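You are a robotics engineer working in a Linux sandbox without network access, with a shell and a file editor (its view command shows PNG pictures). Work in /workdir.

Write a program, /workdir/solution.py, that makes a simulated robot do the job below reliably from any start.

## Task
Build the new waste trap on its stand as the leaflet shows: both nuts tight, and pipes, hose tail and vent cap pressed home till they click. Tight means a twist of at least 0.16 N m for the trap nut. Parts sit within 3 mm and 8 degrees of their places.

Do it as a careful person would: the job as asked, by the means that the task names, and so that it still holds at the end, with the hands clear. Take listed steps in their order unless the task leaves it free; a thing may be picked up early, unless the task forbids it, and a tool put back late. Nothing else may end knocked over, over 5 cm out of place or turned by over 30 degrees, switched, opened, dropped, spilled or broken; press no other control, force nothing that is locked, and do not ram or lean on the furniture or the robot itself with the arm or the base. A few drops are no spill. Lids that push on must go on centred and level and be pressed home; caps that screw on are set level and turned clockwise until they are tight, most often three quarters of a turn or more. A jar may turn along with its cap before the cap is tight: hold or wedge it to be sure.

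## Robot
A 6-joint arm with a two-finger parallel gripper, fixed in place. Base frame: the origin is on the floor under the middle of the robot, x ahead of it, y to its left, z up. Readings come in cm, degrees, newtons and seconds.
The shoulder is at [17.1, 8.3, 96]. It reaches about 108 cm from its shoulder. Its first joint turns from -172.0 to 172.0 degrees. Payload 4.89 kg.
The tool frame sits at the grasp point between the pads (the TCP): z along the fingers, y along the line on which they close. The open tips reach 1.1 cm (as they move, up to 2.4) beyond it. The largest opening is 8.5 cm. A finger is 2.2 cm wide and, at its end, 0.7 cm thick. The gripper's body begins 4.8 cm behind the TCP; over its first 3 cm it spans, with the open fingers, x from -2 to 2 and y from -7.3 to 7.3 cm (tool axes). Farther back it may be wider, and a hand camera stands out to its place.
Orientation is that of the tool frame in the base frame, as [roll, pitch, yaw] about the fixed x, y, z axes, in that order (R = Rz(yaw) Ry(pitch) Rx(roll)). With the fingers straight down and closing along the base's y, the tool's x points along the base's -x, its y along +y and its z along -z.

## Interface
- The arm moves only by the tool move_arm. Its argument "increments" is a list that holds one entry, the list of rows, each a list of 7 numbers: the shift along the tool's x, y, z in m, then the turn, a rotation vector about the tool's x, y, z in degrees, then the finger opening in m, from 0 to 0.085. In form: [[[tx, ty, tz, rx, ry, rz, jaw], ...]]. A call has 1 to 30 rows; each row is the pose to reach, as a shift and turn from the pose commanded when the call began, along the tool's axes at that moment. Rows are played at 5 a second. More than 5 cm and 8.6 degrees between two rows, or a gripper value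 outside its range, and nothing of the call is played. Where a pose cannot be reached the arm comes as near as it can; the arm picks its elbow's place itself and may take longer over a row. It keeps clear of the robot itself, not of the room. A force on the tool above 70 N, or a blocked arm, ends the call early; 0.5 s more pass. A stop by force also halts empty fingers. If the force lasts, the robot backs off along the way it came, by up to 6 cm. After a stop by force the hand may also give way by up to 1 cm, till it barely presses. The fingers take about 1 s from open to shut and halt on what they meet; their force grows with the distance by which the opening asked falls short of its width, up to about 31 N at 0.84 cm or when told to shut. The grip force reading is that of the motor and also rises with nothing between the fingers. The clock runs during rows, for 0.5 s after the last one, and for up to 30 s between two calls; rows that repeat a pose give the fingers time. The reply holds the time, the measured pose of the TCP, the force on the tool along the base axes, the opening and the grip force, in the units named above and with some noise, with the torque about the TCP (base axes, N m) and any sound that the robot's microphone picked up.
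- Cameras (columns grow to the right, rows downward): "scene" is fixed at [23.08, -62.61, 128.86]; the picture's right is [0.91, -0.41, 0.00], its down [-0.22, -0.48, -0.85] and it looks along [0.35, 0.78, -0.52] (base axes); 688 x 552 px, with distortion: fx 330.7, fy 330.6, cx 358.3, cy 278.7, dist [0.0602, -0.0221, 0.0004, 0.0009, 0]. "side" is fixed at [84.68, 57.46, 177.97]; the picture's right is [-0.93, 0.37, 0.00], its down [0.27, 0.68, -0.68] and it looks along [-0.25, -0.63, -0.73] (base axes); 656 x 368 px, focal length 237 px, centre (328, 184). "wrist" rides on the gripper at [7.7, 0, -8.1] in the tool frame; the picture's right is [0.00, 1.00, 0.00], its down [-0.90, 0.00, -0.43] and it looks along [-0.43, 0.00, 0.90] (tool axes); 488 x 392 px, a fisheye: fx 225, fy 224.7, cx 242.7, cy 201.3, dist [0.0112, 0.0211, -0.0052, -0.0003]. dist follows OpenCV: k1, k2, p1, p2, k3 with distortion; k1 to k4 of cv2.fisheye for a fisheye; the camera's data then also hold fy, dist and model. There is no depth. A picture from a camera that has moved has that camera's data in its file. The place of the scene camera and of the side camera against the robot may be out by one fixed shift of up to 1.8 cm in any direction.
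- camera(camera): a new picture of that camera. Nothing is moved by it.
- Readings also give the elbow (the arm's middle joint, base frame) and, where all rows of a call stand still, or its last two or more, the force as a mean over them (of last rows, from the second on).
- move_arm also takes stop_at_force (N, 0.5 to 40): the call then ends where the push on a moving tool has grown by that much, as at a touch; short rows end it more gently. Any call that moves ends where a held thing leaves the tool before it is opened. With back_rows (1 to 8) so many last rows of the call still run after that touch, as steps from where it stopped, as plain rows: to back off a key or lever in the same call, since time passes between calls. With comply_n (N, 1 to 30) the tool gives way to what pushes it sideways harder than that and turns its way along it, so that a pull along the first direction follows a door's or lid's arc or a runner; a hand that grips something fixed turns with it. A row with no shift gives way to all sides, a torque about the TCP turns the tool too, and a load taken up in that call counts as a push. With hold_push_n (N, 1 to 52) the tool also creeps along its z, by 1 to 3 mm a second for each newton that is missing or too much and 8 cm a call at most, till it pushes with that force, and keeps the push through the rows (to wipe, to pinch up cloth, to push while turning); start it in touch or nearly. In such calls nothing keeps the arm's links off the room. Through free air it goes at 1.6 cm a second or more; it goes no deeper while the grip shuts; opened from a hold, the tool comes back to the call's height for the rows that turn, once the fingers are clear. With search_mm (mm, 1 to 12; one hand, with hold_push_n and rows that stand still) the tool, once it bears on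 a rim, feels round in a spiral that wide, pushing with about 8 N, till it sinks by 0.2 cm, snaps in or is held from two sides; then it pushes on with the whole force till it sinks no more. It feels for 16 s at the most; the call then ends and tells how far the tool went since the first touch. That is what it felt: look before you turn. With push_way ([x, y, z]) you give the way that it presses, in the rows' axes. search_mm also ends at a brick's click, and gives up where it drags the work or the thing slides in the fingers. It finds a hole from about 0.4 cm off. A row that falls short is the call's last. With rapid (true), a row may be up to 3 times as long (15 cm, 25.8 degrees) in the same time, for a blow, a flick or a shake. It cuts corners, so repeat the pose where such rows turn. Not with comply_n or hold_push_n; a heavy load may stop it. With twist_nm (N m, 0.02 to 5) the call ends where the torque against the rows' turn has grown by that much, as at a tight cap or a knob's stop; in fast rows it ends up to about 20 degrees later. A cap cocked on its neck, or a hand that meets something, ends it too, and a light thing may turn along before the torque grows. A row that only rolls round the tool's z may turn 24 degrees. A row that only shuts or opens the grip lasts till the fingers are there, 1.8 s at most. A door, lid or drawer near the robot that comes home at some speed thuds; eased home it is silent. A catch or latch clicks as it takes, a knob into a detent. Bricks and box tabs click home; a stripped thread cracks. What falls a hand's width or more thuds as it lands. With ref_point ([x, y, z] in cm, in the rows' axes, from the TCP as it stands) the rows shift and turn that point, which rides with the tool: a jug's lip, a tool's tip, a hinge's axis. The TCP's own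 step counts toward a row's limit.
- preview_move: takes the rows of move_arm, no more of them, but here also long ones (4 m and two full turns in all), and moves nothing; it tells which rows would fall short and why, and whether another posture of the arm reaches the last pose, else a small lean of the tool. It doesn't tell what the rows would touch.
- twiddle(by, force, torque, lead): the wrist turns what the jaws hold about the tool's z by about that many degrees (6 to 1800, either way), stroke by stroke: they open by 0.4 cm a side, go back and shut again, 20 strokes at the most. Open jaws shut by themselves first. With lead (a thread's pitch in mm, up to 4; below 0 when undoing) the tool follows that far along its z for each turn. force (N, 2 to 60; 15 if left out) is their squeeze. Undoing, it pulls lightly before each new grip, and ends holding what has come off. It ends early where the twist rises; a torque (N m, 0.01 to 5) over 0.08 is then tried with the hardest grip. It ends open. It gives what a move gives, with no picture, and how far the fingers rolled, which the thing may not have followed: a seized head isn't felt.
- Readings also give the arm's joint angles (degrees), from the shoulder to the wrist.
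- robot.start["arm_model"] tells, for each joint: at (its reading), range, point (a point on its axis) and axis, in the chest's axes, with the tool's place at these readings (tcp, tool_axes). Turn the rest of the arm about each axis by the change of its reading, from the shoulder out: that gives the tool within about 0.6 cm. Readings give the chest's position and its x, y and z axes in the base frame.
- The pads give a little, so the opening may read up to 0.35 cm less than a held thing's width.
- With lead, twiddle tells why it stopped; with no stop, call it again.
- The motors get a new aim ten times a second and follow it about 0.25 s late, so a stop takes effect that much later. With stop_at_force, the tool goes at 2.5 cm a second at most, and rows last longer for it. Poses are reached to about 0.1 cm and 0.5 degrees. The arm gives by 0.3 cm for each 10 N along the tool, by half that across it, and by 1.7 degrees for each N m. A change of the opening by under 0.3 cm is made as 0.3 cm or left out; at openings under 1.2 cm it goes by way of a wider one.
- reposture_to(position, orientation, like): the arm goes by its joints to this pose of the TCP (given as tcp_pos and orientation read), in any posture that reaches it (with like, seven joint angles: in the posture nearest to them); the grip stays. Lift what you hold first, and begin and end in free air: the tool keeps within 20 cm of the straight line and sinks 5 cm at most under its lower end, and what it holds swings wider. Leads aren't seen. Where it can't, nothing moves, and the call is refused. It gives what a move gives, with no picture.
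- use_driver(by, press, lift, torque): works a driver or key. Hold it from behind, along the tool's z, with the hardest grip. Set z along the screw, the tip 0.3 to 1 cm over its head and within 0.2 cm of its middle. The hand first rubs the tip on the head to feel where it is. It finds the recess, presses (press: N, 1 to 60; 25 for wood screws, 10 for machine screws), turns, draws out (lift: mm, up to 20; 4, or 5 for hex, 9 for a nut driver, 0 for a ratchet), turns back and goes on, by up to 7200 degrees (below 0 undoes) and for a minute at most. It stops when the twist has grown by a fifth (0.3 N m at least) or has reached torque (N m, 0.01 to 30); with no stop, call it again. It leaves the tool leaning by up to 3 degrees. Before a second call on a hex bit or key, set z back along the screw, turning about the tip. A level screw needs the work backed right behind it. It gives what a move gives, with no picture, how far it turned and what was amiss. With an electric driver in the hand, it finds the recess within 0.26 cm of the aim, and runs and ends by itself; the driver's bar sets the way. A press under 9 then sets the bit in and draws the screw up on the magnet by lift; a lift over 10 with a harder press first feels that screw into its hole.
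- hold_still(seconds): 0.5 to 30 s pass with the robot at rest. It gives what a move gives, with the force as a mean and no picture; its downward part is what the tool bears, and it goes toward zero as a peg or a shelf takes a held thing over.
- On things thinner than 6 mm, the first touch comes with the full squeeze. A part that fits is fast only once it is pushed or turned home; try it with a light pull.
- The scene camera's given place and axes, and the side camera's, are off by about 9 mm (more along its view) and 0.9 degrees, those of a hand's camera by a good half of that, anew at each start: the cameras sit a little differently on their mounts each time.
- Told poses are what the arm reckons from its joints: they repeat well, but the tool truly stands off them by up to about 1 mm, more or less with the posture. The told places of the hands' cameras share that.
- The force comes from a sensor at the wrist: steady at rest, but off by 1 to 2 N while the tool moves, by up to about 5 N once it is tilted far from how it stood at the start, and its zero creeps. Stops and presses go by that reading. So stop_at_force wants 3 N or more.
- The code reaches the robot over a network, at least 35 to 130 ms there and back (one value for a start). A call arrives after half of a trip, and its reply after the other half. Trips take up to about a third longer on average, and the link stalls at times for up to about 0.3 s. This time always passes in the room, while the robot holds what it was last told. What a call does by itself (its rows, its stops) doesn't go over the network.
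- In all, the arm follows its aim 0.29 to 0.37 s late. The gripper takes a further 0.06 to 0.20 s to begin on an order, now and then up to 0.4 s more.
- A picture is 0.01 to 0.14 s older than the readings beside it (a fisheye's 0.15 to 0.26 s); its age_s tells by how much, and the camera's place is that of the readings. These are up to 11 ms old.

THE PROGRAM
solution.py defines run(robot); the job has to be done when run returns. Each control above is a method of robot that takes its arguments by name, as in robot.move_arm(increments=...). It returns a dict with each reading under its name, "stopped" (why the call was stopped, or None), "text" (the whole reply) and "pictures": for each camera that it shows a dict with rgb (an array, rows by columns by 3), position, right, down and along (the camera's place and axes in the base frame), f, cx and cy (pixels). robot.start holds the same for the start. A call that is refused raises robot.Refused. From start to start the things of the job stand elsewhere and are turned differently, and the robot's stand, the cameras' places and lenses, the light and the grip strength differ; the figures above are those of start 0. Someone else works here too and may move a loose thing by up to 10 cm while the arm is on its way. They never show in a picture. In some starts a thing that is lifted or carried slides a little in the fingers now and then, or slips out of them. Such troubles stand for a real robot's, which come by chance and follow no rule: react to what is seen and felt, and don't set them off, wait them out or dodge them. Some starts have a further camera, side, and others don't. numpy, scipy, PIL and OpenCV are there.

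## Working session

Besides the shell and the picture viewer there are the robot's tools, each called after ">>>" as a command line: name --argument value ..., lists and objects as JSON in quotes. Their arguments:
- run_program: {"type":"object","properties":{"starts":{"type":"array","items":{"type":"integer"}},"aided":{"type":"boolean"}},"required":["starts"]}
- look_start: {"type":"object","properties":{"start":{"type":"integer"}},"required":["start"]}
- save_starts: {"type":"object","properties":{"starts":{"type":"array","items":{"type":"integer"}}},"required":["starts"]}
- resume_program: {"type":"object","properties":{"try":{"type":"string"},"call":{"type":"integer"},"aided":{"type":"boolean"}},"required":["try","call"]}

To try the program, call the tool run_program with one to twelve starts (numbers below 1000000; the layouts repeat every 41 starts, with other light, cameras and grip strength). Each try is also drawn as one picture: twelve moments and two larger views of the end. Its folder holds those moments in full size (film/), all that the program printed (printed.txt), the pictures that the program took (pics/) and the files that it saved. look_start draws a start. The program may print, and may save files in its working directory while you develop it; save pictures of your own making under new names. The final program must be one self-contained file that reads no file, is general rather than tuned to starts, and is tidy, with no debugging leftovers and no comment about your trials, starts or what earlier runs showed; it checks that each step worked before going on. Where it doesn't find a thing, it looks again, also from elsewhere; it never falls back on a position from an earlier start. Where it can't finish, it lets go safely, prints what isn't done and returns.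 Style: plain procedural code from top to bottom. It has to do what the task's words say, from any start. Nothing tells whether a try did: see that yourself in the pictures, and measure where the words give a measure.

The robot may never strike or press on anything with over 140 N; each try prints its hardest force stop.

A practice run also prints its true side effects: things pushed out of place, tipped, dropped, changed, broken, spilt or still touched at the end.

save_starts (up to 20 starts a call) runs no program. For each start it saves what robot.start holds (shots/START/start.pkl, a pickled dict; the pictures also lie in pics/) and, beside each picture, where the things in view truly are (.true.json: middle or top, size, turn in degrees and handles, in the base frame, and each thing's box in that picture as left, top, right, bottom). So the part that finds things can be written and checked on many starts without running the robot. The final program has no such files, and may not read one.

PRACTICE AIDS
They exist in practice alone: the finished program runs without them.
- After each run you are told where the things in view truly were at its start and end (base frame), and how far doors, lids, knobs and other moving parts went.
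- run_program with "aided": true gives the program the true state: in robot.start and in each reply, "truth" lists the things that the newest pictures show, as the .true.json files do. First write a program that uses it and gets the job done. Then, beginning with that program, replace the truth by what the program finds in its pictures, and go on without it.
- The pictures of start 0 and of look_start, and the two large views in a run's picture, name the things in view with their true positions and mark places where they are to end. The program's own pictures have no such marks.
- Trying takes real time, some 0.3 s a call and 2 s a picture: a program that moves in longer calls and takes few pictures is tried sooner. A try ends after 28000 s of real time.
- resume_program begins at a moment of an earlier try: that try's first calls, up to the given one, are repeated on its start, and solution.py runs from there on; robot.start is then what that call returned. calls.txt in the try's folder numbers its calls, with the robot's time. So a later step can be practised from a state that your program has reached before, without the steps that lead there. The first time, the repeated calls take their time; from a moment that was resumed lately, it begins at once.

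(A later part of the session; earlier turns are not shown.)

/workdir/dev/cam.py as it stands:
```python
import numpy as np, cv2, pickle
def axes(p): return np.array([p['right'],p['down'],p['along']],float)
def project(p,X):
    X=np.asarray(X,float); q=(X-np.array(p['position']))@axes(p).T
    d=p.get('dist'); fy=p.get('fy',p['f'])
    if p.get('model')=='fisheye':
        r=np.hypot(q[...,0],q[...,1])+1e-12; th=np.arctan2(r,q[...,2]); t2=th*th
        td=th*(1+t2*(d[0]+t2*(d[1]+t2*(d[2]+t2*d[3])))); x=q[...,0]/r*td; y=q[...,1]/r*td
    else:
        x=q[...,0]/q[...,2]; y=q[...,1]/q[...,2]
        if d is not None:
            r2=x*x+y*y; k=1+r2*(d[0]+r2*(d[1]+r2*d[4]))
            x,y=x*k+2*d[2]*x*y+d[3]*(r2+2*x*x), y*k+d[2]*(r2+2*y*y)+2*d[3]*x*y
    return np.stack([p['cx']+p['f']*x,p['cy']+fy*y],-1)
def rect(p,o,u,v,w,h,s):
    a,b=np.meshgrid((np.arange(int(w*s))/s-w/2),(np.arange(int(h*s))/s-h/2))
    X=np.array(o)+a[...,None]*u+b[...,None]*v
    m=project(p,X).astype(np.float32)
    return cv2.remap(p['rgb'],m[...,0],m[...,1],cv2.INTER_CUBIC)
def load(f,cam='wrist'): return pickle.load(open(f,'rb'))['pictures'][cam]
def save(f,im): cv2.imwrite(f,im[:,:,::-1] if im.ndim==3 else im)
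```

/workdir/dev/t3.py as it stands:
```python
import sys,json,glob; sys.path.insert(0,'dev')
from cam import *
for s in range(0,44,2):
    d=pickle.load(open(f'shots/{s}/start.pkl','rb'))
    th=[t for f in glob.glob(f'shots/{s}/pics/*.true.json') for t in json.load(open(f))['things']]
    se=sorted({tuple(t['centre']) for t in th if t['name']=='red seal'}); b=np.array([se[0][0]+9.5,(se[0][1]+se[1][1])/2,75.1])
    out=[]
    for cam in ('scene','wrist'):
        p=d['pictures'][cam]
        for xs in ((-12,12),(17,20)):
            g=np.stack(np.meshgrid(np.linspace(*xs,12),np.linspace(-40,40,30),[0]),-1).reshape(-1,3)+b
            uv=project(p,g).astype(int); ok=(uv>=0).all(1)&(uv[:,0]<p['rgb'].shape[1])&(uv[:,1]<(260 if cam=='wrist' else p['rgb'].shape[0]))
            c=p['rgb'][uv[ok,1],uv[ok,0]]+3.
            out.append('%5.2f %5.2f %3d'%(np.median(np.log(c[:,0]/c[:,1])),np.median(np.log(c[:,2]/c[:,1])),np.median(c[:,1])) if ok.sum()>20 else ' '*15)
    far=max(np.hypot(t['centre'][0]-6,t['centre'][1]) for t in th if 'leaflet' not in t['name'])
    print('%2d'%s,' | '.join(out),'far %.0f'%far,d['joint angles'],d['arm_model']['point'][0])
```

```bash
cd /workdir; cat src/f_plan.py src/g_steps.py src/h_look.py
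```

```text
# ---------------------------------------------------------------- keeping clear

def surroundings(but=None):
    return [thing for thing in [job.board, job.leaflet] + job.built + job.loose if thing and thing is not but]


def arm_balls(joints):
    """The wrist and forearm as balls."""
    root = joints.knuckle - joints.across * job.arm.side
    centres = np.vstack([np.linspace(joints.wrist, joints.knuckle, 3), np.linspace(joints.knuckle, root, 4)[1:],
                         np.linspace(root, joints.elbow, 6)[1:]])
    return np.column_stack([centres, np.full(len(centres), 5.0)])


def clearance(poses, opening, things, load=np.zeros((0, 3))):
    """For each tool pose, the least gap between the things and the hand, its load and the arm; -9 if out of reach."""
    hand = np.vstack([hand_balls(round(opening, 1)), np.pad(load, ((0, 0), (0, 1)))])
    gaps, within = np.full(len(poses), -9.0), [k for k, pose in enumerate(poses) if reachable(pose)]
    if within:
        balls = np.array([np.vstack([np.column_stack([placed(hand[:, :3], poses[k]), hand[:, 3]]),
                                     arm_balls(posture(poses[k]))]) for k in within])
        gaps[within] = (distance_to(balls[..., :3], things) - balls[..., 3]).min(1)
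    return gaps


def backed(pose, distance):
    return shifted(pose, -pose[1][:, 2] * distance)


def outward(point):
    return unit((point - job.arm.base) * [1, 1, 0])


def perch(pose, height, upright):
    """The pose raised to a height, if asked with the fingers straight down, and drawn in till it is within reach."""
    pose = (np.array([*pose[0][:2], max(pose[0][2], height)]),
            turn(Z * lean_and_spin(pose)[1]) @ DOWN if upright else pose[1])
    options = [shifted(pose, -outward(pose[0]) * pull) for pull in (0, 2, 4, 7, 10, 14, 19, -4, -8)]
    return next((option for option in options if reachable(option)), pose)


def detours(start, goal):
    """Lists of poses to pass on the way, the lowest first."""
    if np.linalg.norm(goal[0] - start[0]) < 14:
        yield []
    for upright, height in itertools.product((False, True), job.board.pose[0][2] + np.arange(13, 42, 4)):
        inner = [perch(start, height, True), perch(goal, height, True)] * upright
        yield [perch(start, height, False), *inner, perch(goal, height, False)]


def find_route(start, goal, opening, things, load=np.zeros((0, 3))):
    """Poses to go through in straight lines so that nothing is touched, or None."""
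    ends = clearance([start, goal], opening, things, load)
    for margin in (2.2, 0.7):
        for route in detours(start, goal):
            poses = [pose for a, b in zip([start] + route, route + [goal]) for pose in leg(a, b, 2)]
            if all(reachable(pose) for pose in poses):
                away = np.array([[np.linalg.norm(pose[0] - end[0]) for end in (start, goal)] for pose in poses])
                needed = np.minimum((np.maximum(ends, -1) + margin * 0.07 * away).min(1) - 0.1, margin)
                if (clearance(poses, opening, things, load) >= needed).all():
                    return route + [goal]
    return None


def viewpoints(spot, count, but=None):
    """Tool poses from which the camera sees the spot closely and from unlike sides."""
    options, things = [], surroundings()
    blockers = solid_of(thing for thing in surroundings(but) if distance_to(spot[None], [thing])[0] > 1.5)
    for spin in range(0, 360, 30):
        rots = [(turn(np.cross(outward(spot), Z) * lean) @ turn(Z * spin) @ DOWN, distance)
                for distance in (7, 10, 14, 19) for lean in (0, 20, 40)]
        poses = [(spot - rot @ [0, 0, distance], rot) for rot, distance in rots]
        for pose in itertools.islice(itertools.compress(poses, clearance(poses, 8.5, things) > 2), 1):
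            sight = spot - placed(CAMERA, pose)
            blocked = ray_lengths(spot - sight, unit(sight + np.vstack([np.eye(3), -np.eye(3)])), blockers)
            options.append((pose, sight, np.linalg.norm(sight) * 2 + 60 * np.mean(blocked < np.linalg.norm(sight))))
    chosen, spin = [], lean_and_spin(job.pose)[1]
    while options and len(chosen) < count:
        costs = [cost + abs(lean_and_spin(pose)[1] - spin) / 25 - min([angle_between(sight, other) for _, other in chosen] + [45])
                 for pose, sight, cost in options]
        chosen.append(options.pop(int(np.argmin(costs)))[:2])
        spin = lean_and_spin(chosen[-1][0])[1]
    return [pose for pose, _ in chosen]


# ---------------------------------------------------------------- choosing a grasp
# A grasp is the pose of the tool in the frame of the part.

def ways_to_grip(part):
    """All the ways the hand could come at a part: their cost, the turn of the hand and the grip."""
    up, length = part.pose[1][2], part.kind.middle[2] * 2
    for azimuth, slant, flip in itertools.product(heading(up) + np.arange(0, 360, 15), range(0, 181, 15), (1, -1)):
        along = -np.cos(np.radians(slant)) * Z - np.sin(np.radians(slant)) * level(azimuth)
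        grips = [(0.4 * rank, level(azimuth + 90) * flip, grip) for rank, grip in enumerate(part.kind.grips)
                 if flip > 0 or 0 < slant < 180]
        if slant == 90 and part.kind.endwise:
            grips.append((1.0, Z * flip, (0, 1, length, flip * length / 2)))
        for cost, side, grip in grips:
            rot = np.array([np.cross(side, along), side, along]).T
            lean, skew = angle_between(along, -up), 90 - angle_between(side, up)
            if lean < 73 and abs(skew) < 32:
                camera_low = max(angle_between(rot @ CAMERA, Z) - 55, 0)
                yield cost + (lean / 64) ** 2 + (slant / 85) ** 2 + (skew / 36) ** 2 + camera_low / 80, rot, grip


def place_pads(part, grip, rot, opening, step, things):
    """The best grasp with this turn of the hand on this stretch of the part, and its cost."""
    low, high, width, offset = grip
    axis = rot[2, [0, 2]]
    line = np.arange(low + 0.05, high, 0.1)[:, None] * axis
    tips = np.mgrid[line[:, 0].min() - 0.9:line[:, 0].max() + 1:0.15,
                    line[:, 1].min() + 0.25:line[:, 1].max() + 2:0.1].reshape(2, -1).T
    across, ahead = (line - tips[:, None]).transpose(2, 0, 1)
    depth = np.minimum(1.1 - np.abs(across), np.minimum(-ahead, 2.8 + ahead))
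    spare = tips @ axis - 1.1 * abs(axis[0]) + min(-3.75 * axis[1], 0) - step.pads_above
    cost = (1.7 - np.minimum(depth.max(1), 0.7) / 0.7 - 0.04 * np.minimum((depth > 0.1).sum(1), 16)
            + np.maximum(step.drop - spare, 0) + 0.05 * np.abs(across).min(1))
    keep = (depth.max(1) > 0.24) & (spare > 0)
    tips, cost = tips[keep], cost[keep]
    own = part.kind.points @ rot
    own = own[(np.abs(own[:, 1]) > width / 2 + 0.12) & (np.abs(own[:, 1]) < opening / 2 + 1.3) & (offset == 0)]
    own_gap = np.maximum(np.abs(own[:, 0] - tips[:, :1]) - 1.1, own[:, 2] - tips[:, 1:]).min(1, initial=1)
    tips, cost = tips[own_gap > 0.15], (cost + np.maximum(0.5 - own_gap, 0))[own_gap > 0.15]
    if not len(tips):
        return None
    tcps = np.column_stack([tips[:, 0], np.full(len(tips), offset), tips[:, 1] - fingertip(width)])
    probes = np.vstack([pad_points(width, 3), pad_points(opening, 3)])
    gap = distance_to(placed((tcps[:, None] + probes) @ rot.T, part.pose), things).min(1)
    cost = np.where(gap > 0.14, cost + 1.5 * np.maximum(0.5 - gap, 0), np.inf)
    return (cost.min(), (rot @ tcps[cost.argmin()], rot)) if cost.min() < np.inf else None


def strain(pose, gap):
    """What a tool pose costs for being near an obstacle or a limit of the arm."""
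    joints = posture(pose)
    return (0.6 * max(1 - gap, 0) + 0.15 * max(4 - joints.spare, 0) + 0.02 * max(abs(joints.roll) - 145, 0)
            + 3 * max(abs(joints.across @ pose[1][:, 2]) - 0.7, 0))


def best_goal(part, grasp, widths, step, start):
    """The best of a step's goals for a part held in this grasp, as (cost, pose of the part), or None."""
    goals = [(cost, goal, compose(goal, grasp)) for cost, goal in step.goals(part, grasp)]
    things, options = surroundings(but=part), []
    for opening, lift, back in ((widths[0], step.drop, 0), (widths[1], step.drop, 0), (widths[1], step.drop, 5),
                                (widths[0], step.mouth + 1, 0), (widths[0], step.mouth + 4, 0)):
        gaps = clearance([backed(shifted(tool, Z * lift), back) for _, _, tool in goals], opening, things)
        goals = [(cost + strain(backed(shifted(tool, Z * lift), back), gap) / 3, goal, tool)
                 for (cost, goal, tool), gap in zip(goals, gaps) if gap > 0.12]
    for cost, goal, tool in goals:
        eye, spot = placed(CAMERA, shifted(tool, Z * step.mouth)), goal[0] + Z * (step.mouth + 0.5)
        blocked = ray_lengths(eye, unit(spot + spokes(Z, 6) - eye), solid_of(things)) < np.linalg.norm(spot - eye) - 2
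        options.append((cost + blocked.mean() + abs(lean_and_spin(tool)[1] - lean_and_spin(start)[1]) / 900, goal))
    return min(options, key=lambda option: option[0], default=None)


def plan_grasp(part, step):
    """The best way to take a part for a step: its pose as it is to be taken, the grasp and the two jaw widths."""
    end_for_end = (part.kind.middle * 2 * Z, turn(X * 180))
    twins = [part] + [new_thing(part.name, compose(part.pose, end_for_end))] * part.kind.even
    tries = [(cost + 0.4 * (room < 1), twin, rot, grip, min(grip[2] + room, 8.5))
             for twin in twins for cost, rot, grip in ways_to_grip(twin) for room in (1.5, 0.7)[:1 + (grip[2] < 7.8)]]
    things, best = surroundings(but=part), SimpleNamespace(cost=np.inf)
    near = [thing for thing in things if distance_to(middle_of(part)[None], [thing])[0] < 12]
    for cost, twin, rot, grip, opening in sorted(tries, key=lambda entry: entry[0]):
        if cost > best.cost - 0.3:
            break
        pads = reachable((middle_of(part), twin.pose[1] @ rot)) and place_pads(twin, grip, rot, opening, step, near)
        if not pads or cost + pads[0] > best.cost:
            continue
        grasp, tool = pads[1], compose(twin.pose, pads[1])
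        gaps = np.append(clearance([backed(tool, back) for back in (0, 2, 4, 6)], opening, things),
                         clearance([tool, shifted(tool, Z * 4)], grip[2], things))
        links = hand_balls(round(grip[2], 1))[len(pad_points(1)):]
        if gaps.min() < 0.12 or (tube_distance(placed(links[:, :3], grasp), part.kind.solid) < links[:, 3] + 0.2).any():
            continue
        cost += pads[0] + strain(tool, gaps[1:4].min())
        goal = cost < best.cost and best_goal(part, grasp, (grip[2], opening), step, tool)
        if goal and cost + goal[0] < best.cost:
            best = SimpleNamespace(cost=cost + goal[0], pose=twin.pose, grasp=grasp, widths=(grip[2], opening))
            best.goal = goal[1] #D
    return best if best.cost < np.inf else None


def aside_goals(part, grasp):
    """Poses in which a held part could be put down on a free spot of the board, the more upright the better."""
    spots = flat_grid(np.zeros(3), 10, 36, 2).reshape(-1, 3)
    room = distance_to(placed(spots + Z * 0.6, job.board.pose), surroundings(but=part)[1:])
    room = np.minimum(room, tube_distance(spots, KINDS["board"].solid))
    merit, goals = np.minimum(room, 11) - 0.15 * np.abs(spots[:, 0] + 2) - 0.03 * np.abs(spots[:, 1]), []
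    azimuth = heading(grasp[1][:, 2]) if abs(grasp[1][2, 1]) > 0.7 else heading(grasp[1][:, 1]) - 90
    for _ in range(3):
        spot = spots[merit.argmax()]
        merit[np.linalg.norm(spots - spot, axis=1) < 12] = -np.inf
        for tilt, yaw in itertools.product((0, 30, -30, 60, -60, 90, -90), range(0, 360, 45)):
            rot = turn(Z * yaw) @ turn(Y * tilt) @ turn(Z * -azimuth)
            points = part.kind.points @ rot.T
            origin = placed(spot, job.board.pose) - (rot @ part.kind.middle) * [1, 1, 0] - Z * points[:, 2].min()
            if (rot @ grasp[1])[2, 2] < -0.25 and distance_to(points + origin + Z, surroundings(but=part)).min() > 0.9:
                goals.append((abs(tilt) / 15, (origin, rot)))
    return goals


ASIDE = SimpleNamespace(goals=aside_goals, mouth=0, pads_above=-9, drop=0.2)


# ---------------------------------------------------------------- the steps of the leaflet

def seat_of(step):
    """Where the part of a step stands when it has been set down."""
    base = job.stand if step.base == "stand" else next(thing for thing in job.built if thing.name == step.base)
    return placed(step.seat, base.pose), turn(Z * (heading(job.stand.pose[1][:, 0]) + step.yaw))


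def step(name, base, seat, mouth, pads_above, drop, yaw=0, place=""):
    """seat is the part's place in the frame of its base; it first meets something at the height mouth over that,
    and may be let go at the height drop. The pads must keep above the height pads_above on the part."""
    def goals(part, grasp):
        origin, rot = seat_of(entry)
        turns = range(-120, 121, 20) if part.kind.rolls else range(0, 360, 15)
        return [((by != 0) * (0.4 + abs(by) / 300) * bool(part.kind.rolls), (origin, turn(Z * by) @ rot)) for by in turns]

    entry = SimpleNamespace(name=name, base=base, seat=np.array(seat), mouth=mouth, pads_above=pads_above, drop=drop,
                            yaw=yaw, goals=goals, title=place + name)
    return entry


STEPS = [step("seal", "stand", (0, SOCKET_Y, -0.42), 0.42, 0.47, 0.17, place="inlet "),
         step("seal", "stand", (0, -SOCKET_Y, -0.42), 0.42, 0.47, 0.17, place="outlet "),
         step("nut", "stand", (0, SOCKET_Y, -0.22), 0.7, 0.3, 0.35, place="inlet "),
         step("nut", "stand", (0, -SOCKET_Y, -0.22), 0.7, 0.3, 0.35, place="outlet "),
         step("inlet pipe", "stand", (0, SOCKET_Y, -2.67), 3.65, 3.8, 0.5, yaw=90),
         step("outlet tee", "stand", (0, -SOCKET_Y, -2.67), 3.65, 3.8, 0.5, yaw=-90),
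         step("check valve", "inlet pipe", (RISER_X, 0, 6.45), 1.5, 1.0, 0.7),
         step("vent float", "outlet tee", (0, 0, 9.2), 1.4, 1.0, 0.6),
         step("hose tail", "inlet pipe", (RISER_X, 0, 6.95), 2.2, 0.1, 0.45),
         step("vent cap", "outlet tee", (0, 0, 9.35), 2.25, 0.1, 0.45),
         step("gasket", "inlet pipe", (0, 0, 8.6), 0, 0.22, 0.2),
         step("bowl", "inlet pipe", (0, 0, 7.3), 2.1, 0.5, 0.45),
         step("strainer", "bowl", (0, 0, 2.4), 2.2, 2.3, 0.45)]


# ---------------------------------------------------------------- moving about and looking

def check_hold():
    if job.held and job.width < min(job.grip_width - 0.35, 0.6 * job.grip_width):
        part, job.held = job.held, None
        raise Trouble(f"the {part.name} slipped out of the fingers")


def go(pose, step=4.5, rest=1):
    """Moves straight to a tool pose and makes sure that it got there."""
    if not reachable(pose):
        raise Trouble("a pose is out of reach")
    stopped = move(pose, step, rest=rest)["stopped"]
    check_hold()
    if stopped or np.linalg.norm(job.pose[0] - pose[0]) > 0.6 or np.linalg.norm(rotvec_of(job.pose[1].T @ pose[1])) > 3:
        raise Trouble(f"the hand did not get where it should ({stopped})")


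def travel(goal):
    """Goes to a tool pose by a way that is clear, and comes to rest there."""
    load = placed(job.held.kind.points[::5], job.hold) if job.held else np.zeros((0, 3))
    route = find_route(job.pose, goal, max(job.width, job.jaw), surroundings(but=job.held), load)
    if route is None:
        raise Trouble("there is no clear way")
    for pose in route[:-1]:
        if min(np.linalg.norm(pose[0] - end[0]) + np.abs(pose[1] - end[1]).max() for end in (job.pose, goal)) > 0.1:
            go(pose, rest=0)
    go(goal, rest=3)


def view_from(pose):
    travel(pose)
    if job.jaw < 8.5:
        set_jaw(8.5, 3)
    return take_view()


def look_at(spot, count=2, but=None):
    views = [view_from(pose) for pose in viewpoints(spot, count, but)]
    if not views:
        raise Trouble("there is no place to look from")
    return views


SURVEY = [(0, -28, 0, 0, 12), (4, -28, 80, 0, 0), (4, 0, 80, 15, 0), (3, 0, 140, 0, 0), (4, 28, 80, 0, 0),
          (0, 28, 0, 0, 12), (4, 28, -80, 0, 0), (4, 0, -80, -15, 0), (4, -28, -80, 0, 0), (1, 0, 0, 0, -18)]


def survey_poses(extra_spin=0):
    """Tool poses from which the pictures cover the whole board; SURVEY gives x and y on it, the spin and the lean."""
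    poses = []
    for x, y, spin, *lean in SURVEY:
        target = placed(np.array([x, y, 0]), job.board.pose)
        rots = [turn(np.cross(outward(target), Z) * out + [*lean, 0]) @ turn(Z * (spin + extra_spin)) @ DOWN
                for out in range(0, 45, 5)]
        options = [(target - rot @ (unit([-0.33, 0, 0.94]) * distance + CAMERA), rot) for distance in (29, 34, 39) for rot in rots]
        poses += itertools.islice(itertools.compress(options, clearance(options, 8.5, surroundings()) > 3), 1)
    return poses


def forget_colours(views):
    for view in views:
        view.hand = view.signs = None


def learn_the_bench():
    """Finds the board, the stand, the leaflet and the parts, and with them how the camera really sits on the hand."""
    overview, height = [view_of(job.robot.start["pictures"]["wrist"], job.pose, job.width)], job.pose[0][2]
    for x, y in ((52, 15), (60, -25), (55, 45), (70, 5)):
        go((np.array([x, y, height]), DOWN), rest=3)
        overview.append(take_view())
        job.board = find_board(overview)
        if job.board:
            break
    else:
        raise Trouble("the work board is not in sight")
    board, views = ([job.board], (5, 5, 2, 1e-3, 1e-3, 5)), []
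    fit([([job.board], (3, 3, 1e-4, 1e-3, 1e-3, 3))], overview, (10, 7, 5))
    for extra_spin in (0, 25):
        views += [view_from(pose) for pose in survey_poses(extra_spin)]
        fit([board], views, (20, 14, 10, 7, 5, 4, 3), with_camera=True)
        forget_colours(views)
        job.stand = find_stand(views)
        if job.stand:
            break
    else:
        raise Trouble("the stand is not in sight")
    bodies, job.built = [board, ([job.stand], (1, 1, 1, 1e-3, 1e-3, 5))], [job.stand]
    fit(bodies, views, (10, 7, 5, 4, 3, 2), with_camera=True)
    job.leaflet = find_leaflet(views)
    close = look_at(job.stand.pose[0], 4)
    fit(bodies, views + close, (3, 2, 1.5, 1.5, 1.5), with_camera=True)
    job.board.pose[0][2] = job.stand.pose[0][2] - STAND_HEIGHT
    forget_colours(views)
    job.loose = find_parts(names_left(), views, surroundings(), placed(X * 4, job.board.pose), 23, 47)
    dlog("bench", job.camera_error[0], rotvec_of(job.camera_error[1]), job.board.pose[0], job.stand.pose[0], agreement(job.stand, close), job.leaflet and job.leaflet.pose[0]) #D
    for part in job.loose: dpart("found", part) #D


def names_left(known=()):
    """The names of the parts that are neither built in nor among the known ones."""
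    names = [step.name for step in STEPS]
    for part in job.built[1:] + list(known):
        if part.name in names:
            names.remove(part.name)
    return names


def review(views, target):
    """Brings what is known of the loose parts around the target up to date."""
    centre, sure = middle_of(target), []
    for part in [part for part in job.loose if np.linalg.norm(middle_of(part) - centre) < 14]:
        others = surroundings(but=part)
        share, seen, _ = agreement(part, views, others)
        if part is target or (seen > 40 and share < 0.5):
            better = settle(new_thing(part.name, part.pose), views, others)
            if better.share < 0.75:
                better = best_of(jostled(better, 0, 20), settle, views, others)
            dpart("review", better) #D
            if better.share < 0.62 or better.merit < 6:
                job.loose = without(job.loose, part)
                continue
            part.pose = better.pose
        sure.append(part)
    if not any(part is target for part in sure):
        for part in find_parts(names_left(sure), views, surroundings(), centre, 14, 14):
            dpart("refound", part) #D
            twins = [twin for twin in job.loose if twin.name == part.name]
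            if len(twins) >= names_left().count(part.name):
                job.loose = without(job.loose, min(twins, key=lambda twin: any(twin is other for other in sure)))
            job.loose.append(part)


def search_bench(name, near):
    """Looks over the bench again for the parts that are missing, first near where one was last known."""
    views = []
    poses = survey_poses(job.searches * 25 % 75 - 25)
    job.searches += 1
    for pose in sorted(poses, key=lambda pose: np.linalg.norm(placed(Z * 20, pose) - near)):
        views.append(view_from(pose))
        if len(views) in (4, len(poses)):
            for part in list(job.loose):
                share, seen, _ = agreement(part, views, surroundings(but=part))
                if seen > 40 and share < 0.35:
                    job.loose = without(job.loose, part)
            job.loose += find_parts(names_left(job.loose), views, surroundings(), placed(X * 10, job.board.pose), 29, 58)
            for part in job.loose: dpart("search", part) #D
            if any(part.name == name for part in job.loose):
                return


def locate(name, near):
    """A loose part of that name, the nearest to a spot, with close pictures that bear it out."""
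    for _ in range(5):
        parts = [part for part in job.loose if part.name == name]
        if not parts:
            search_bench(name, near)
            continue
        part = min(parts, key=lambda part: np.linalg.norm(middle_of(part) - near))
        near = middle_of(part)
        views = look_at(near, 2, part)
        review(views, part)
        for part in job.loose:
            if part.name == name and np.linalg.norm(middle_of(part) - near) < 2.5:
                return part, views
    raise Trouble(f"no {name} can be found")


def follow_stand(views):
    """Fits all that is built so far to the pictures, and finds it anew if it has been moved."""
    body = (job.built, (0.5, 0.5, 1e-4, 1e-3, 1e-3, 2))
    fit([body], views, reaches_for(job.stand, views, 0.5), job.loose)
    if share_built(views) < 0.45:
        views = views + [view_from(pose) for pose in survey_poses()[2::3]]
        stand = find_stand(views)
        if stand is None:
            raise Trouble("the stand is not where it was")
        change = compose(stand.pose, invert(job.stand.pose))
        for thing in job.built:
            thing.pose = compose(change, thing.pose)
        fit([body], views, (10, 6, 4, 3, 2, 1.5), job.loose)


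def share_built(views):
    """How much of the outline of what is built so far the pictures bear out."""
    shares, counts, _ = np.array([agreement(thing, views, surroundings(but=thing)) for thing in job.built]).T
    dlog("built", shares @ counts / max(counts.sum(), 1), counts.sum(), job.stand.pose[0], heading(job.stand.pose[1][:, 0])) #D
    return (shares @ counts + 10) / (counts.sum() + 10)
```

```bash
cd /workdir; cat src/i_handle.py src/j_job.py dev/tail.py dev/load.py
```

```text
# ---------------------------------------------------------------- taking and setting down

def lower(depth, step=0.12, force=4):
    """Goes straight down until something bears against the hand."""
    move(shifted(job.pose, -Z * depth), step, stop_at_force=force)
    check_hold()


def push_down(force, rows=5, **options):
    return play([[0] * 6] * rows, hold_push_n=float(np.clip(force, 1, 52)), push_way=(-job.pose[1][2]).tolist(), **options)


def close_in(tool, opening):
    """Moves the open fingers round a part, feeling their way."""
    job.jaw = opening
    go(backed(tool, 3.5))
    move(tool, 0.4, stop_at_force=6)
    if np.linalg.norm(job.pose[0] - tool[0]) > 0.25:
        raise Trouble("the fingers met something on their way in")


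def grip(name, width):
    set_jaw(0, 3)
    dlog("grip", name, width, job.width) #D
    if not width - min(0.5, 0.5 * width) < job.width < width + 0.45:
        raise Trouble(f"the fingers did not close on the {name} as they should")


def take(part, plan, views):
    part.pose, job.jaw = plan.pose, plan.widths[1]
    travel(backed(compose(part.pose, plan.grasp), 6))
    views = views + [take_view()]
    share, seen, _ = agreement(part, views[-1:], surroundings(but=part))
    dlog("before grasp", share, seen) #D
    if seen > 20 and share < 0.42:
        raise Trouble(f"the {part.name} has been moved")
    settle(part, views, surroundings(but=part))
    dpart("final", part) #D
    close_in(compose(part.pose, plan.grasp), plan.widths[1])
    grip(part.name, plan.widths[0])
    job.held, job.hold, job.grip_width, job.widths = part, compose(invert(job.pose), part.pose), job.width, plan.widths
    go(shifted(job.pose, Z * 4), 1, rest=3)
    measure_held(take_view())


def measure_held(view):
    """Finds how the held part lies in the fingers."""
    part, others = job.held, surroundings(but=job.held)
    best = match(new_thing(part.name, part.pose), [view], others, (0.1, 0.1, 0.1, 3, 3, 3), 0.4)
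    if best.share < 0.62:
        pads = placed(Z * (fingertip(job.width) - 0.8), job.pose)
        slips = [nudged(part.pose, [*(job.pose[1] @ shift), *(job.pose[1][:, 1] * np.radians(tilt))], pads)
                 for tilt in range(-75, 76, 15) for shift in 0.6 * np.array([0 * X, X, -X, Z, -Z])]
        other = best_of([new_thing(part.name, pose) for pose in slips], match, [view], others)
        best = other if other.merit > best.merit + 10 else best
    dheld(part, best) #D
    if best.share < 0.35 and best.seen > 20:
        raise Trouble(f"it is unclear how the {part.name} lies in the fingers")
    part.pose, job.hold = best.pose, compose(invert(job.pose), best.pose)


def tool_for(goal, lift):
    """The tool pose that holds the part at a height over its goal."""
    return compose(shifted(goal, Z * lift), invert(job.hold))


def let_go():
    job.held = None
    set_jaw(job.widths[1], 3)
    go(backed(job.pose, 5), 1.5)


def set_aside():
    """Puts the held part down on a free spot of the board."""
    goal = best_goal(job.held, invert(job.hold), job.widths, ASIDE, job.pose)
    if goal is None:
        raise Trouble(f"there is no room to put the {job.held.name} down")
    dlog("aside", goal[0], goal[1][0], angle_between(goal[1][1][:, 2], Z)) #D
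    travel(tool_for(goal[1], 4))
    go(tool_for(goal[1], 1.2))
    lower(1.6)
    let_go()


def fetch(step):
    """Takes a part for a step. One that lies awkwardly, or a part in its way, is first put down elsewhere."""
    near = seat_of(step)[0]
    for _ in range(5):
        part, views = locate(step.name, near)
        plan = plan_grasp(part, step)
        dplan("plan", plan) #D
        if plan:
            return take(part, plan, views)
        plan = plan_grasp(part, ASIDE)
        dplan("plan aside", plan) #D
        if plan is None:
            rivals = [(distance_to(middle_of(part)[None], [other])[0], middle_of(other), other.name)
                      for other in without(job.loose, part)]
            _, spot, name = min(rivals, key=lambda rival: rival[0], default=(0, near, step.name))
            part, views = locate(name, spot)
            plan = plan_grasp(part, ASIDE)
        if plan:
            take(part, plan, views)
            set_aside()
    raise Trouble(f"the {step.name} cannot be taken in a way that suits its place")


def insert(step):
    """Sets the held part down in its seat."""
    part = job.held
    choice = best_goal(part, invert(job.hold), job.widths, step, job.pose)
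    if choice is None:
        raise Trouble(f"the {part.name} lies in the fingers in a way that does not suit its place")
    base = job.built if step.base == "stand" else [thing for thing in job.built if thing.name == step.base]

    def goal():
        return seat_of(step)[0], choice[1][1]

    def shortfall():
        dlog("  short", part.pose[0] - goal()[0], job.force) #D
        return part.pose[0][2] - goal()[0][2]

    def aim(lift):
        view = take_view()
        measure_held(view)
        dold = goal()[0] #D
        fit([(base, (0.1, 0.1, 1e-4, 1e-3, 1e-3, 0.3))], [view], reaches_for(base[0], [view], 0.3),
            [thing for thing in surroundings() if not any(thing is member for member in base)])
        dlog("  aim", goal()[0] - dold, part.pose[0] - goal()[0]) #D
        if share_built([view]) < 0.4:
            raise Trouble("the stand has been moved")
        go(tool_for(goal(), lift), 1, rest=3)

    travel(tool_for(goal(), step.mouth + 4))
    aim(step.mouth + 0.8)
    for attempt in range(3):
        aim(step.mouth + 0.4)
        idle = job.force[2]
        lower(step.mouth + (0.15 if part.kind.rolls else 0.7))
        if shortfall() > step.drop:
            push_down(idle + 6)
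        if shortfall() > step.drop and attempt:
            push_down(idle + 7, 3, search_mm=1 + attempt)
        check_hold()
        if shortfall() < step.drop:
            return let_go()
        go(tool_for(goal(), step.mouth + 0.6), 0.5, rest=3)
    raise Trouble(f"the {part.name} does not go into its place")


# ---------------------------------------------------------------- turning, pressing and checking

def from_above(part, height, opening, sweep=0.0):
    """A tool pose with the fingertips at a height on the part's axis, free to turn by sweep about the vertical."""
    tips, options = placed(Z * height, part.pose), []
    for lean in (0, 6, 12) if sweep == 0 else (0,):
        for spin in range(0, 360, 10):
            rots = [turn(np.cross(outward(tips), Z) * lean) @ turn(Z * (spin + by)) @ DOWN for by in np.linspace(0, sweep, 5)]
            poses = [(tips - rot[:, 2] * fingertip(opening), rot) for rot in rots]
            gap = clearance(poses + [backed(poses[0], 4), backed(poses[-1], 4)], opening, surroundings(but=part)).min()
            if gap > 0 and abs(posture(poses[-1]).roll - posture(poses[0]).roll + sweep) < 90:
                beside = abs(rots[0][:, 1] @ part.pose[1][:, 0]) * bool(part.kind.rolls)
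                options.append((strain(poses[0], gap) + lean / 6 + beside + np.abs(rots[0] - job.pose[1]).max() / 8, poses[0]))
    if not options:
        raise Trouble(f"the {part.name} cannot be reached from above")
    return min(options, key=lambda option: option[0])[1]


def inspect(part, step, sunk=0.0):
    """Looks at a part that has been let go and makes sure that it sits in its seat."""
    views = look_at(placed(part.kind.middle * [1, 1, 1.6], part.pose), 2 + bool(part.kind.rolls), part)
    follow_stand(views)
    others, (seat, _) = surroundings(but=part), seat_of(step)
    best = match(new_thing(part.name, (seat - Z * sunk, part.pose[1])), views, others, (0.2, 0.2, 0.2, 3, 3, 6), 0.4)
    if best.share < 0.6:
        other = best_of(jostled(best, 0.6, 15), match, views, others)
        best = other if other.merit > best.merit + 10 else best
    part.pose = best.pose
    off, tilt = middle_of(part) - placed(part.kind.middle, (seat - Z * sunk, part.pose[1])), angle_between(part.pose[1][:, 2], Z)
    dpart("inspect", best); dlog("  off", off, tilt) #D
    if best.share < 0.42 or np.linalg.norm(off[:2]) > 0.25 or abs(off[2]) > 0.3 or tilt > 6.5:
        raise Trouble(f"the {part.name} does not sit in its place")


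def screw_down(nut):
    """Turns a nut clockwise, stroke by stroke, until it is tight."""
    width, stroke, turned = nut.kind.grips[0][2], 300, 0
    nut.pose = nut.pose[0], np.eye(3)
    tool = from_above(nut, 0.6, width + 1, -stroke)
    job.jaw = width + 1
    travel(backed(tool, 5))
    close_in(tool, width + 1)
    for _ in range(7):
        grip("nut", width)
        before = job.pose
        reply = play([[0, 0, 0, 0, 0, angle] for angle in np.linspace(0, stroke, 31)[1:]], hold_push_n=4, twist_nm=0.24)
        turned += posture(job.pose).roll - posture(before).roll
        twist = abs(play([[0] * 6] * 2)["wrist_torque"][2])
        twist -= abs(set_jaw(width + 1)["wrist_torque"][2])
        dlog("stroke", turned, twist, job.pose[0] - tool[0]) #D
        if reply["stopped"] and twist > 0.19:
            return go(backed(job.pose, 5), 1.5)
        back = posture(job.pose).roll - posture(before).roll
        play([[0, 0, 0, 0, 0, -angle] for angle in np.linspace(0, back, int(back / 22) + 2)[1:]])
        go(shifted(tool, -Z * min(turned / 1200, 0.9)))
    raise Trouble("a nut does not get tight")


def turn_pipe(pipe, step):
    """Turns a pipe that stands loose in its socket until its branch points the right way."""
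    low, high, width, _ = pipe.kind.grips[0]
    for _ in range(3):
        error = wrap(heading(seat_of(step)[1][:, 0]) - heading(pipe.pose[1][:, 0]))
        dlog("yaw error", error) #D
        if abs(error) < 1.3:
            return
        tool = from_above(pipe, high - 1.3, width + 1.2, error)
        job.jaw = width + 1.2
        travel(backed(tool, 5))
        close_in(tool, width + 1.2)
        grip(pipe.name, width)
        before = job.pose
        move((before[0], turn(Z * error) @ before[1]), twist_nm=0.5, rest=2)
        pipe.pose = pipe.pose[0], job.pose[1] @ before[1].T @ pipe.pose[1]
        set_jaw(width + 1.2, 3)
        go(backed(job.pose, 5), 1.5)
        inspect(pipe, step)
    if abs(wrap(heading(seat_of(step)[1][:, 0]) - heading(pipe.pose[1][:, 0]))) > 2.5:
        raise Trouble(f"the {pipe.name} does not turn the right way")


# Where the fingertips press: the jaw's opening and the height on the part.
PRESS_ON = {"inlet pipe": (3.5, 8.6), "outlet tee": (3.3, 8.8), "hose tail": (0, 5.0), "vent cap": (0, 3.1),
            "gasket": (3.5, 0.8), "bowl": (5.8, 4.6)}
CLICKING = ("inlet pipe", "outlet tee", "hose tail", "vent cap")


def press(part, clicks):
    """Presses a part down with the fingertips, harder and harder, until so many joints have clicked."""
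    opening, height = PRESS_ON[part.name]
    tool = from_above(part, height + 0.5, opening)
    job.jaw = opening
    travel(backed(tool, 4))
    go(shifted(tool, Z * 0.3), 1)
    idle = job.force[2]
    lower(1.5)
    dlog("touch", job.pose[0] - tool[0]) #D
    for force in (18, 26, 34, 42):
        if job.clicks < clicks:
            push_down(idle + force, 6)
    go(backed(tool, 4), 1)


def mend_joints():
    """Presses home again whatever has been heard to come undone."""
    joints = [part for part in job.built if part.name in CLICKING]
    for part in joints:
        if job.clicks < len(joints):
            stack = {"inlet pipe": ("gasket", "bowl"), "outlet tee": ("vent cap",)}.get(part.name, ())
            press([top for top in job.built if top is part or top.name in stack][-1], len(joints))
    if job.clicks < len(joints):
        raise Trouble("a joint has not clicked")


def back_off():
    """Gets the hand out of whatever it was doing and puts down what it holds."""
    if not job.held and job.jaw < job.width - 0.2:
        set_jaw(job.width + 0.8, 3)
    ways = [backed(job.pose, 5), shifted(job.pose, Z * 5)]
    gaps = clearance(ways, job.width, surroundings(but=job.held))
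    if gaps.max() > -9:
        move(ways[1] if job.held and gaps[1] > -9 else ways[0] if gaps[0] > min(gaps[1], 0.5) else ways[1], 1)
    check_hold()
    if job.held:
        set_aside()


def do_step(step):
    """Fits the part of one step, trying again where that goes wrong."""
    part, troubled = None, False
    for _ in range(7):
        try:
            if troubled:
                back_off()
                follow_stand(look_at(job.stand.pose[0]))
            if part is None:
                fetch(step)
                held = job.held
                insert(step)
                part = held
            seated, part = part, None
            inspect(seated, step)
            part = seated
            return finish(part, step)
        except Trouble as trouble:
            print(f"{step.title}: {trouble}")
            dlog("TROUBLE", trouble) #D
            troubled = True
    raise Trouble(f"the {step.title} could not be fitted")


def finish(part, step):
    """Screws down or presses home a part that sits in its seat, as it needs, and counts it as built."""
    if part.name == "nut":
        screw_down(part)
        inspect(part, step, NUT_TRAVEL)
    if part.kind.rolls:
        turn_pipe(part, step)
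    if part.name in CLICKING:
        clicks = 1 + sum(thing.name in CLICKING for thing in job.built)
        before = job.clicks
        if before < clicks:
            press(part, clicks)
            if job.clicks <= before:
                raise Trouble(f"the {part.name} has not clicked")
    if part.kind.rolls:
        inspect(part, step, 0.1)
    elif part.name != "gasket":
        part.pose = shifted(seat_of(step), -Z * NUT_TRAVEL * (part.name == "nut"))
    job.loose, job.built = without(job.loose, part), job.built + [part]


NUT_TRAVEL = 0.9


def run(robot):
    vars(job).update(robot=robot, board=None, leaflet=None, built=[], loose=[], held=None, clicks=0, searches=0,
                     jaw=8.5, camera_error=(np.zeros(3), np.eye(3)))
    if dresume(robot): return #D
    measure_arm(robot.start)
    note(robot.start)
    build()


def build():
    try:
        if not job.built: #D
          learn_the_bench()
        for step in STEPS[len(job.built) - 1:]:
            dstep(step) #D
            do_step(step)
            mend_joints()
        print("The trap is built.")
    except (Trouble, job.robot.Refused) as trouble:
        print(f"Stopped: {trouble}. Not done: {', '.join(step.title for step in STEPS[max(len(job.built) - 1, 0):])}.")
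    travel(perch(shifted(job.pose, -outward(job.pose[0]) * 12), job.board.pose[0][2] + 36, True))


import pickle, time, os
np.set_printoptions(precision=2, suppress=True, linewidth=200)
D = SimpleNamespace(n=0, calls=0, truth=[], t=0, t0=time.time(), quiet=False)
TRUE={'seal':'red seal','nut':'trap nut','inlet pipe':'inlet pipe','outlet tee':'outlet tee','check valve':'blue check valve','vent float':'yellow vent float','hose tail':'hose tail','vent cap':'vent cap','gasket':'waste gasket','bowl':'waste bowl','strainer':'basket strainer','stand':'trap bend stand','board':'teal work board','leaflet':'waste trap leaflet'}
def dfmt(v):
    if isinstance(v, (float, np.floating)): return '%.2f' % v
    if isinstance(v, tuple): return '(' + ' '.join(dfmt(x) for x in v) + ')'
    return str(v)
def dlog(*a):
    if not D.quiet:
        with open('log.txt', 'a') as f: f.write('%5.0f v%d ' % (D.t, D.n) + ' '.join(dfmt(x) for x in a) + '\n')
def dreply(r):
    D.calls += 1; D.t = r['time']
    extra = [l for l in r['text'].split('\n') if l.startswith('heard') or l.startswith('the tool went') or 'short' in l[:60]]
    if r.get('stopped') or extra: dlog('    >', str(r.get('stopped'))[:110], *[e[:150] for e in extra], job.pose[0], job.force)
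def dview(r):
    D.calls += 1; D.n += 1; D.truth = r.get('truth') or []
    p = r['pictures']['wrist']
    pickle.dump(dict(pictures={'wrist': {**p, 'rgb': cv2.imencode('.png', p['rgb'])[1]}}, tool=job.pose, width=job.width, truth=D.truth, cam=job.camera_error,
                     things=[(t.name, t.pose) for t in surroundings()]), open('v%03d.pkl' % D.n, 'wb'))
    return view_of(p, job.pose, job.width)
def dtruth(part):
    m = middle_of(part); ts = [t for t in D.truth if t['name'] == TRUE[part.name]]
    if not ts: return ''
    t = min(ts, key=lambda t: np.linalg.norm(m - t['centre']))
    return 'ERR %s tilt %s yaw %s' % (m - t['centre'], t['tilt'], t['yaw'])
def dpart(tag, p):
    dlog(tag, p.name, middle_of(p), 'tilt %.1f' % angle_between(p.pose[1][:, 2], Z), 'sh', getattr(p, 'share', -1), 'n', getattr(p, 'seen', -1), 'm %.0f' % getattr(p, 'merit', -1), dtruth(p))
def dheld(part, best):
    dlog('  held', (middle_of(best) - middle_of(part)) @ job.pose[1], rotvec_of(best.pose[1] @ part.pose[1].T) @ job.pose[1], 'sh', best.share, 'n', best.seen, dtruth(best))
def dplan(tag, pl):
    if pl is None: return dlog(tag, None)
    a, b = compose(pl.pose, pl.grasp), compose(pl.goal, pl.grasp)
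    dlog(tag, pl.cost, 'lean %.0f/%.0f' % (angle_between(a[1][:, 2], -Z), angle_between(b[1][:, 2], -Z)), pl.widths, 'tcp', pl.grasp[0], 'cam el %.0f' % (90 - angle_between(pl.grasp[1] @ CAMERA, Z)))
def dstep(step):
    dlog('=====', step.title, 'call', D.calls - 1, 'real %.0f' % (time.time() - D.t0))
    pickle.dump(({k: v for k, v in vars(job).items() if k != 'robot'}, D.n, D.calls), open('state%d.pkl' % len(job.built), 'wb'))
def dresume(robot):
    if 'arm_model' in robot.start or not os.path.exists('/workdir/resume.pkl'): return False
    state, D.n, D.calls = pickle.load(open('/workdir/resume.pkl', 'rb')); vars(job).update(state)
    for t in surroundings(): t.kind = KINDS[t.name]
    build(); return True
import glob,pickle,sys,time
for _f in sorted(glob.glob('/workdir/src/*.py')): exec(compile(open(_f).read(),_f,'exec'))
exec(open('/workdir/dev/tail.py').read()); D.quiet=True
measure_arm(pickle.load(open('/workdir/shots/0/start.pkl','rb')))
np.set_printoptions(precision=2,suppress=True,linewidth=160)
def save(f,im): cv2.imwrite(f,np.clip(im,0,255).astype(np.uint8)[:,:,::-1] if im.ndim==3 else im)
def rpose(r): return np.array(r['tcp_pos'],float),Rotation.from_euler('xyz',r['orientation'],degrees=True).as_matrix()
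def loadview(f):
    q=pickle.load(open(f,'rb')); p=q['pictures']['wrist']
    if 'reading' in q and 'tcp_pos' in q['reading']: v=view_of(p,rpose(q['reading']),q['reading']['grip_width'])
    else:
        v=view_of(p,None,8.5); v.tool=compose(v.told,invert((np.array([7.7,0,-8.1]),np.array([[0,1,0],[-.9,0,-.43],[-.43,0,.9]]).T)))
    v.truth=q.get('truth'); return v
def thing(name,pose): return SimpleNamespace(name=name,kind=KINDS.get(name),pose=pose)
def draw(view,things,k=2,others=(),centre=None,half=None,size=None):
    im=np.clip(view.rgb,0,255).astype(np.uint8)
    if centre is not None:
        c=project(view,np.array(centre)); k=size/(2*half*225/np.linalg.norm(camera_of(view)[0]-centre)); M=np.array([[k,0,size/2-k*c[0]],[0,k,size/2-k*c[1]]]); sh=(size,size)
    else: M=np.array([[k,0,(k-1)/2],[0,k,(k-1)/2]]); sh=(int(im.shape[1]*k),int(im.shape[0]*k))
    im=cv2.warpAffine(im,M,sh,flags=cv2.INTER_CUBIC)
    for t in things:
        P,a,o=expected_edges(t,view,solid_of(x for x in list(things)+list(others) if x is not t and x.name!='board'))
        if len(P):
            for q,s in zip(project(view,P)@M[:,:2].T+M[:,2],o): cv2.circle(im,(int(q[0]*16),int(q[1]*16)),14,(255,0,255) if s else (0,90,255),-1,cv2.LINE_AA,4)
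    return im
def grid(ims,cols):
    ims=list(ims)
    while len(ims)%cols: ims.append(ims[0]*0)
    return np.vstack([np.hstack(ims[i:i+cols]) for i in range(0,len(ims),cols)])
SURVEYS=(1,2,4,7,12,13,24,26,28,31,37,40)
TRUE={'seal':'red seal','nut':'trap nut','inlet pipe':'inlet pipe','outlet tee':'outlet tee','check valve':'blue check valve','vent float':'yellow vent float','hose tail':'hose tail','vent cap':'vent cap','gasket':'waste gasket','bowl':'waste bowl','strainer':'basket strainer','stand':'trap bend stand','board':'teal work board','leaflet':'waste trap leaflet'}
def survey_views(s): return [loadview(f'/workdir/runs/010_start{s}/v_{k}.pkl') for k in range(10)]
def truths(vs):
    out={}
    for v in vs:
        for t in v.truth: out[(t['name'],)+((round(t['centre'][1]/3),) if t['name'] in('red seal','trap nut') else ())]=t
    return list(out.values())
PARTS=['seal','seal','nut','nut','inlet pipe','outlet tee','check valve','vent float','hose tail','vent cap','gasket','bowl','strainer']
def setup(s):
    cal=pickle.load(open('/tmp/cal.pkl','rb')); vs=survey_views(s); job.camera_error=cal[s][0]
    job.board,job.stand=[new_thing(n,p) for n,p in zip(('board','stand'),cal[s][1:])]; job.board.pose[0][2]=job.stand.pose[0][2]-STAND_HEIGHT; job.leaflet=find_leaflet(vs); return vs
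def err(p,T):
    m=middle_of(p); t=min((t for t in T if t['name']==TRUE[p.name]),key=lambda t:np.linalg.norm(m-t['centre']))
    tilt=angle_between(p.pose[1][:,2],Z); dt=tilt-t['tilt']
    if p.kind.even: dt=min(dt,180-tilt-t['tilt'],key=abs)
    return m-t['centre']+Z*.12,dt,t

def lv(run,n):
    q=pickle.load(open(f'/workdir/runs/{run}/v{n:03d}.pkl','rb')); p=q['pictures']['wrist']; p['rgb']=cv2.imdecode(p['rgb'],1)
    v=view_of(p,q['tool'],q['width']); v.truth=q['truth']; v.things=[new_thing(*t) for t in q['things']]; job.camera_error=q['cam']; return v
def lstate(run,k):
    vars(job).update(pickle.load(open(f'/workdir/runs/{run}/state{k}.pkl','rb'))[0])
    for t in surroundings(): t.kind=KINDS[t.name]
```

```bash
cd /workdir; cat /tmp/t.py; echo ------; cat /tmp/t3.py; ls dev runs | head -80
```

```text
exec(open('/workdir/dev/load.py').read())
res={}
for s in [int(a) for a in sys.argv[1:]] or SURVEYS:
    vs=setup(s); T=truths(vs); t=time.time(); job.cands=[(0,[])]
    F=find_parts(PARTS,vs,[job.board,job.stand,job.leaflet],job.board.pose[0]+X*4,23,47); res[s]=(F,job.cands)
    miss=list(PARTS); line=''
    for p in F:
        miss.remove(p.name); e,dt,tt=err(p,T)
        if np.linalg.norm(e)>.25 or abs(dt)>4: line+=f'\n    {p.name} {e} dt {dt:.0f} (tilt {tt["tilt"]}) share {p.share:.2f} merit {p.merit:.0f}'
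    print(s,'t %.0f'%(time.time()-t),'spots',len(job.cands),sum(len(g) for _,g in job.cands),'min share %.2f merit %.0f fill %.2f'%(min(p.share for p in F),min(p.merit for p in F),0),'MISS',miss,line,flush=True)
    pickle.dump(res[s],open(f'/tmp/det{s}.pkl','wb'))
------
exec(open('/workdir/dev/load.py').read())
for s in [int(a) for a in sys.argv[1:]] or SURVEYS:
    vs=setup(s); st=pickle.load(open(f'shots/{s}/start.pkl','rb')); measure_arm(st); job.pose=rpose(st)
    job.loose=list(pickle.load(open(f'/tmp/det{s}.pkl','rb'))[0]); job.built=[job.stand]; line=f'{s} x{job.stand.pose[0][0]:.0f}'; t=time.time()
    for sp in STEPS:
        p=next(q for q in job.loose if q.name==sp.name); t0=time.time()
        vp=viewpoints(middle_of(p),2,p); pl=plan_grasp(p,sp); tag=sp.name.split()[-1][:4]
        if pl is None:
            line+=f'\n   {tag} NONE {middle_of(p)} tilt {angle_between(p.pose[1][:,2],Z):.0f} aside {plan_grasp(p,ASIDE) is not None}\n'
        else:
            tool=compose(pl.pose,pl.grasp); g=compose(pl.goal,pl.grasp); load=placed(p.kind.points[::5],invert(pl.grasp))
            R=[find_route(a,b,8.5,surroundings()) for a,b in zip([job.pose]+vp,vp)]+[find_route(vp[-1],backed(tool,6),pl.widths[1],surroundings()),find_route(shifted(tool,Z*4),shifted(g,Z*(sp.mouth+4)),pl.widths[0],surroundings(p),load)]
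            line+=f' {tag} {pl.cost:.1f} {angle_between(tool[1][:,2],-Z):.0f}/{angle_between(g[1][:,2],-Z):.0f}'+(f' w{pl.widths[0]}' if pl.widths[0]!=p.kind.grips[0][2] else '')+('' if all(R) and len(vp)==2 else f' ROUTE{[r is not None for r in R]}')+(f' T{time.time()-t0:.0f}' if time.time()-t0>6 else '')+' |'
            job.pose=backed(g,5)
        job.loose=[q for q in job.loose if q is not p]; p.pose=seat_of(sp); p.pose=shifted(p.pose,-Z*{'nut':.9}.get(p.name,0)); job.built.append(p)
    print(line,'t %.0f'%(time.time()-t),flush=True)
dev:
ba.py
body.py
cam.py
dist.py
joint.py
lib0.py
lib1.py
listtruth.py
load.py
make.sh
meas.py
mont.py
t1.py
t2.py
t3.py
tab.py
tail.py
vis0.py
x_lib.py

runs:
002_start1
005_start1
006_start0
007_start0
008_start0
009_start0
010_start1
010_start12
010_start13
010_start2
010_start24
010_start26
010_start28
010_start31
010_start37
010_start4
010_start40
010_start7
011_start0
012_start0
013_start0
014_start0
015_start0
016_start0
017_start0
```

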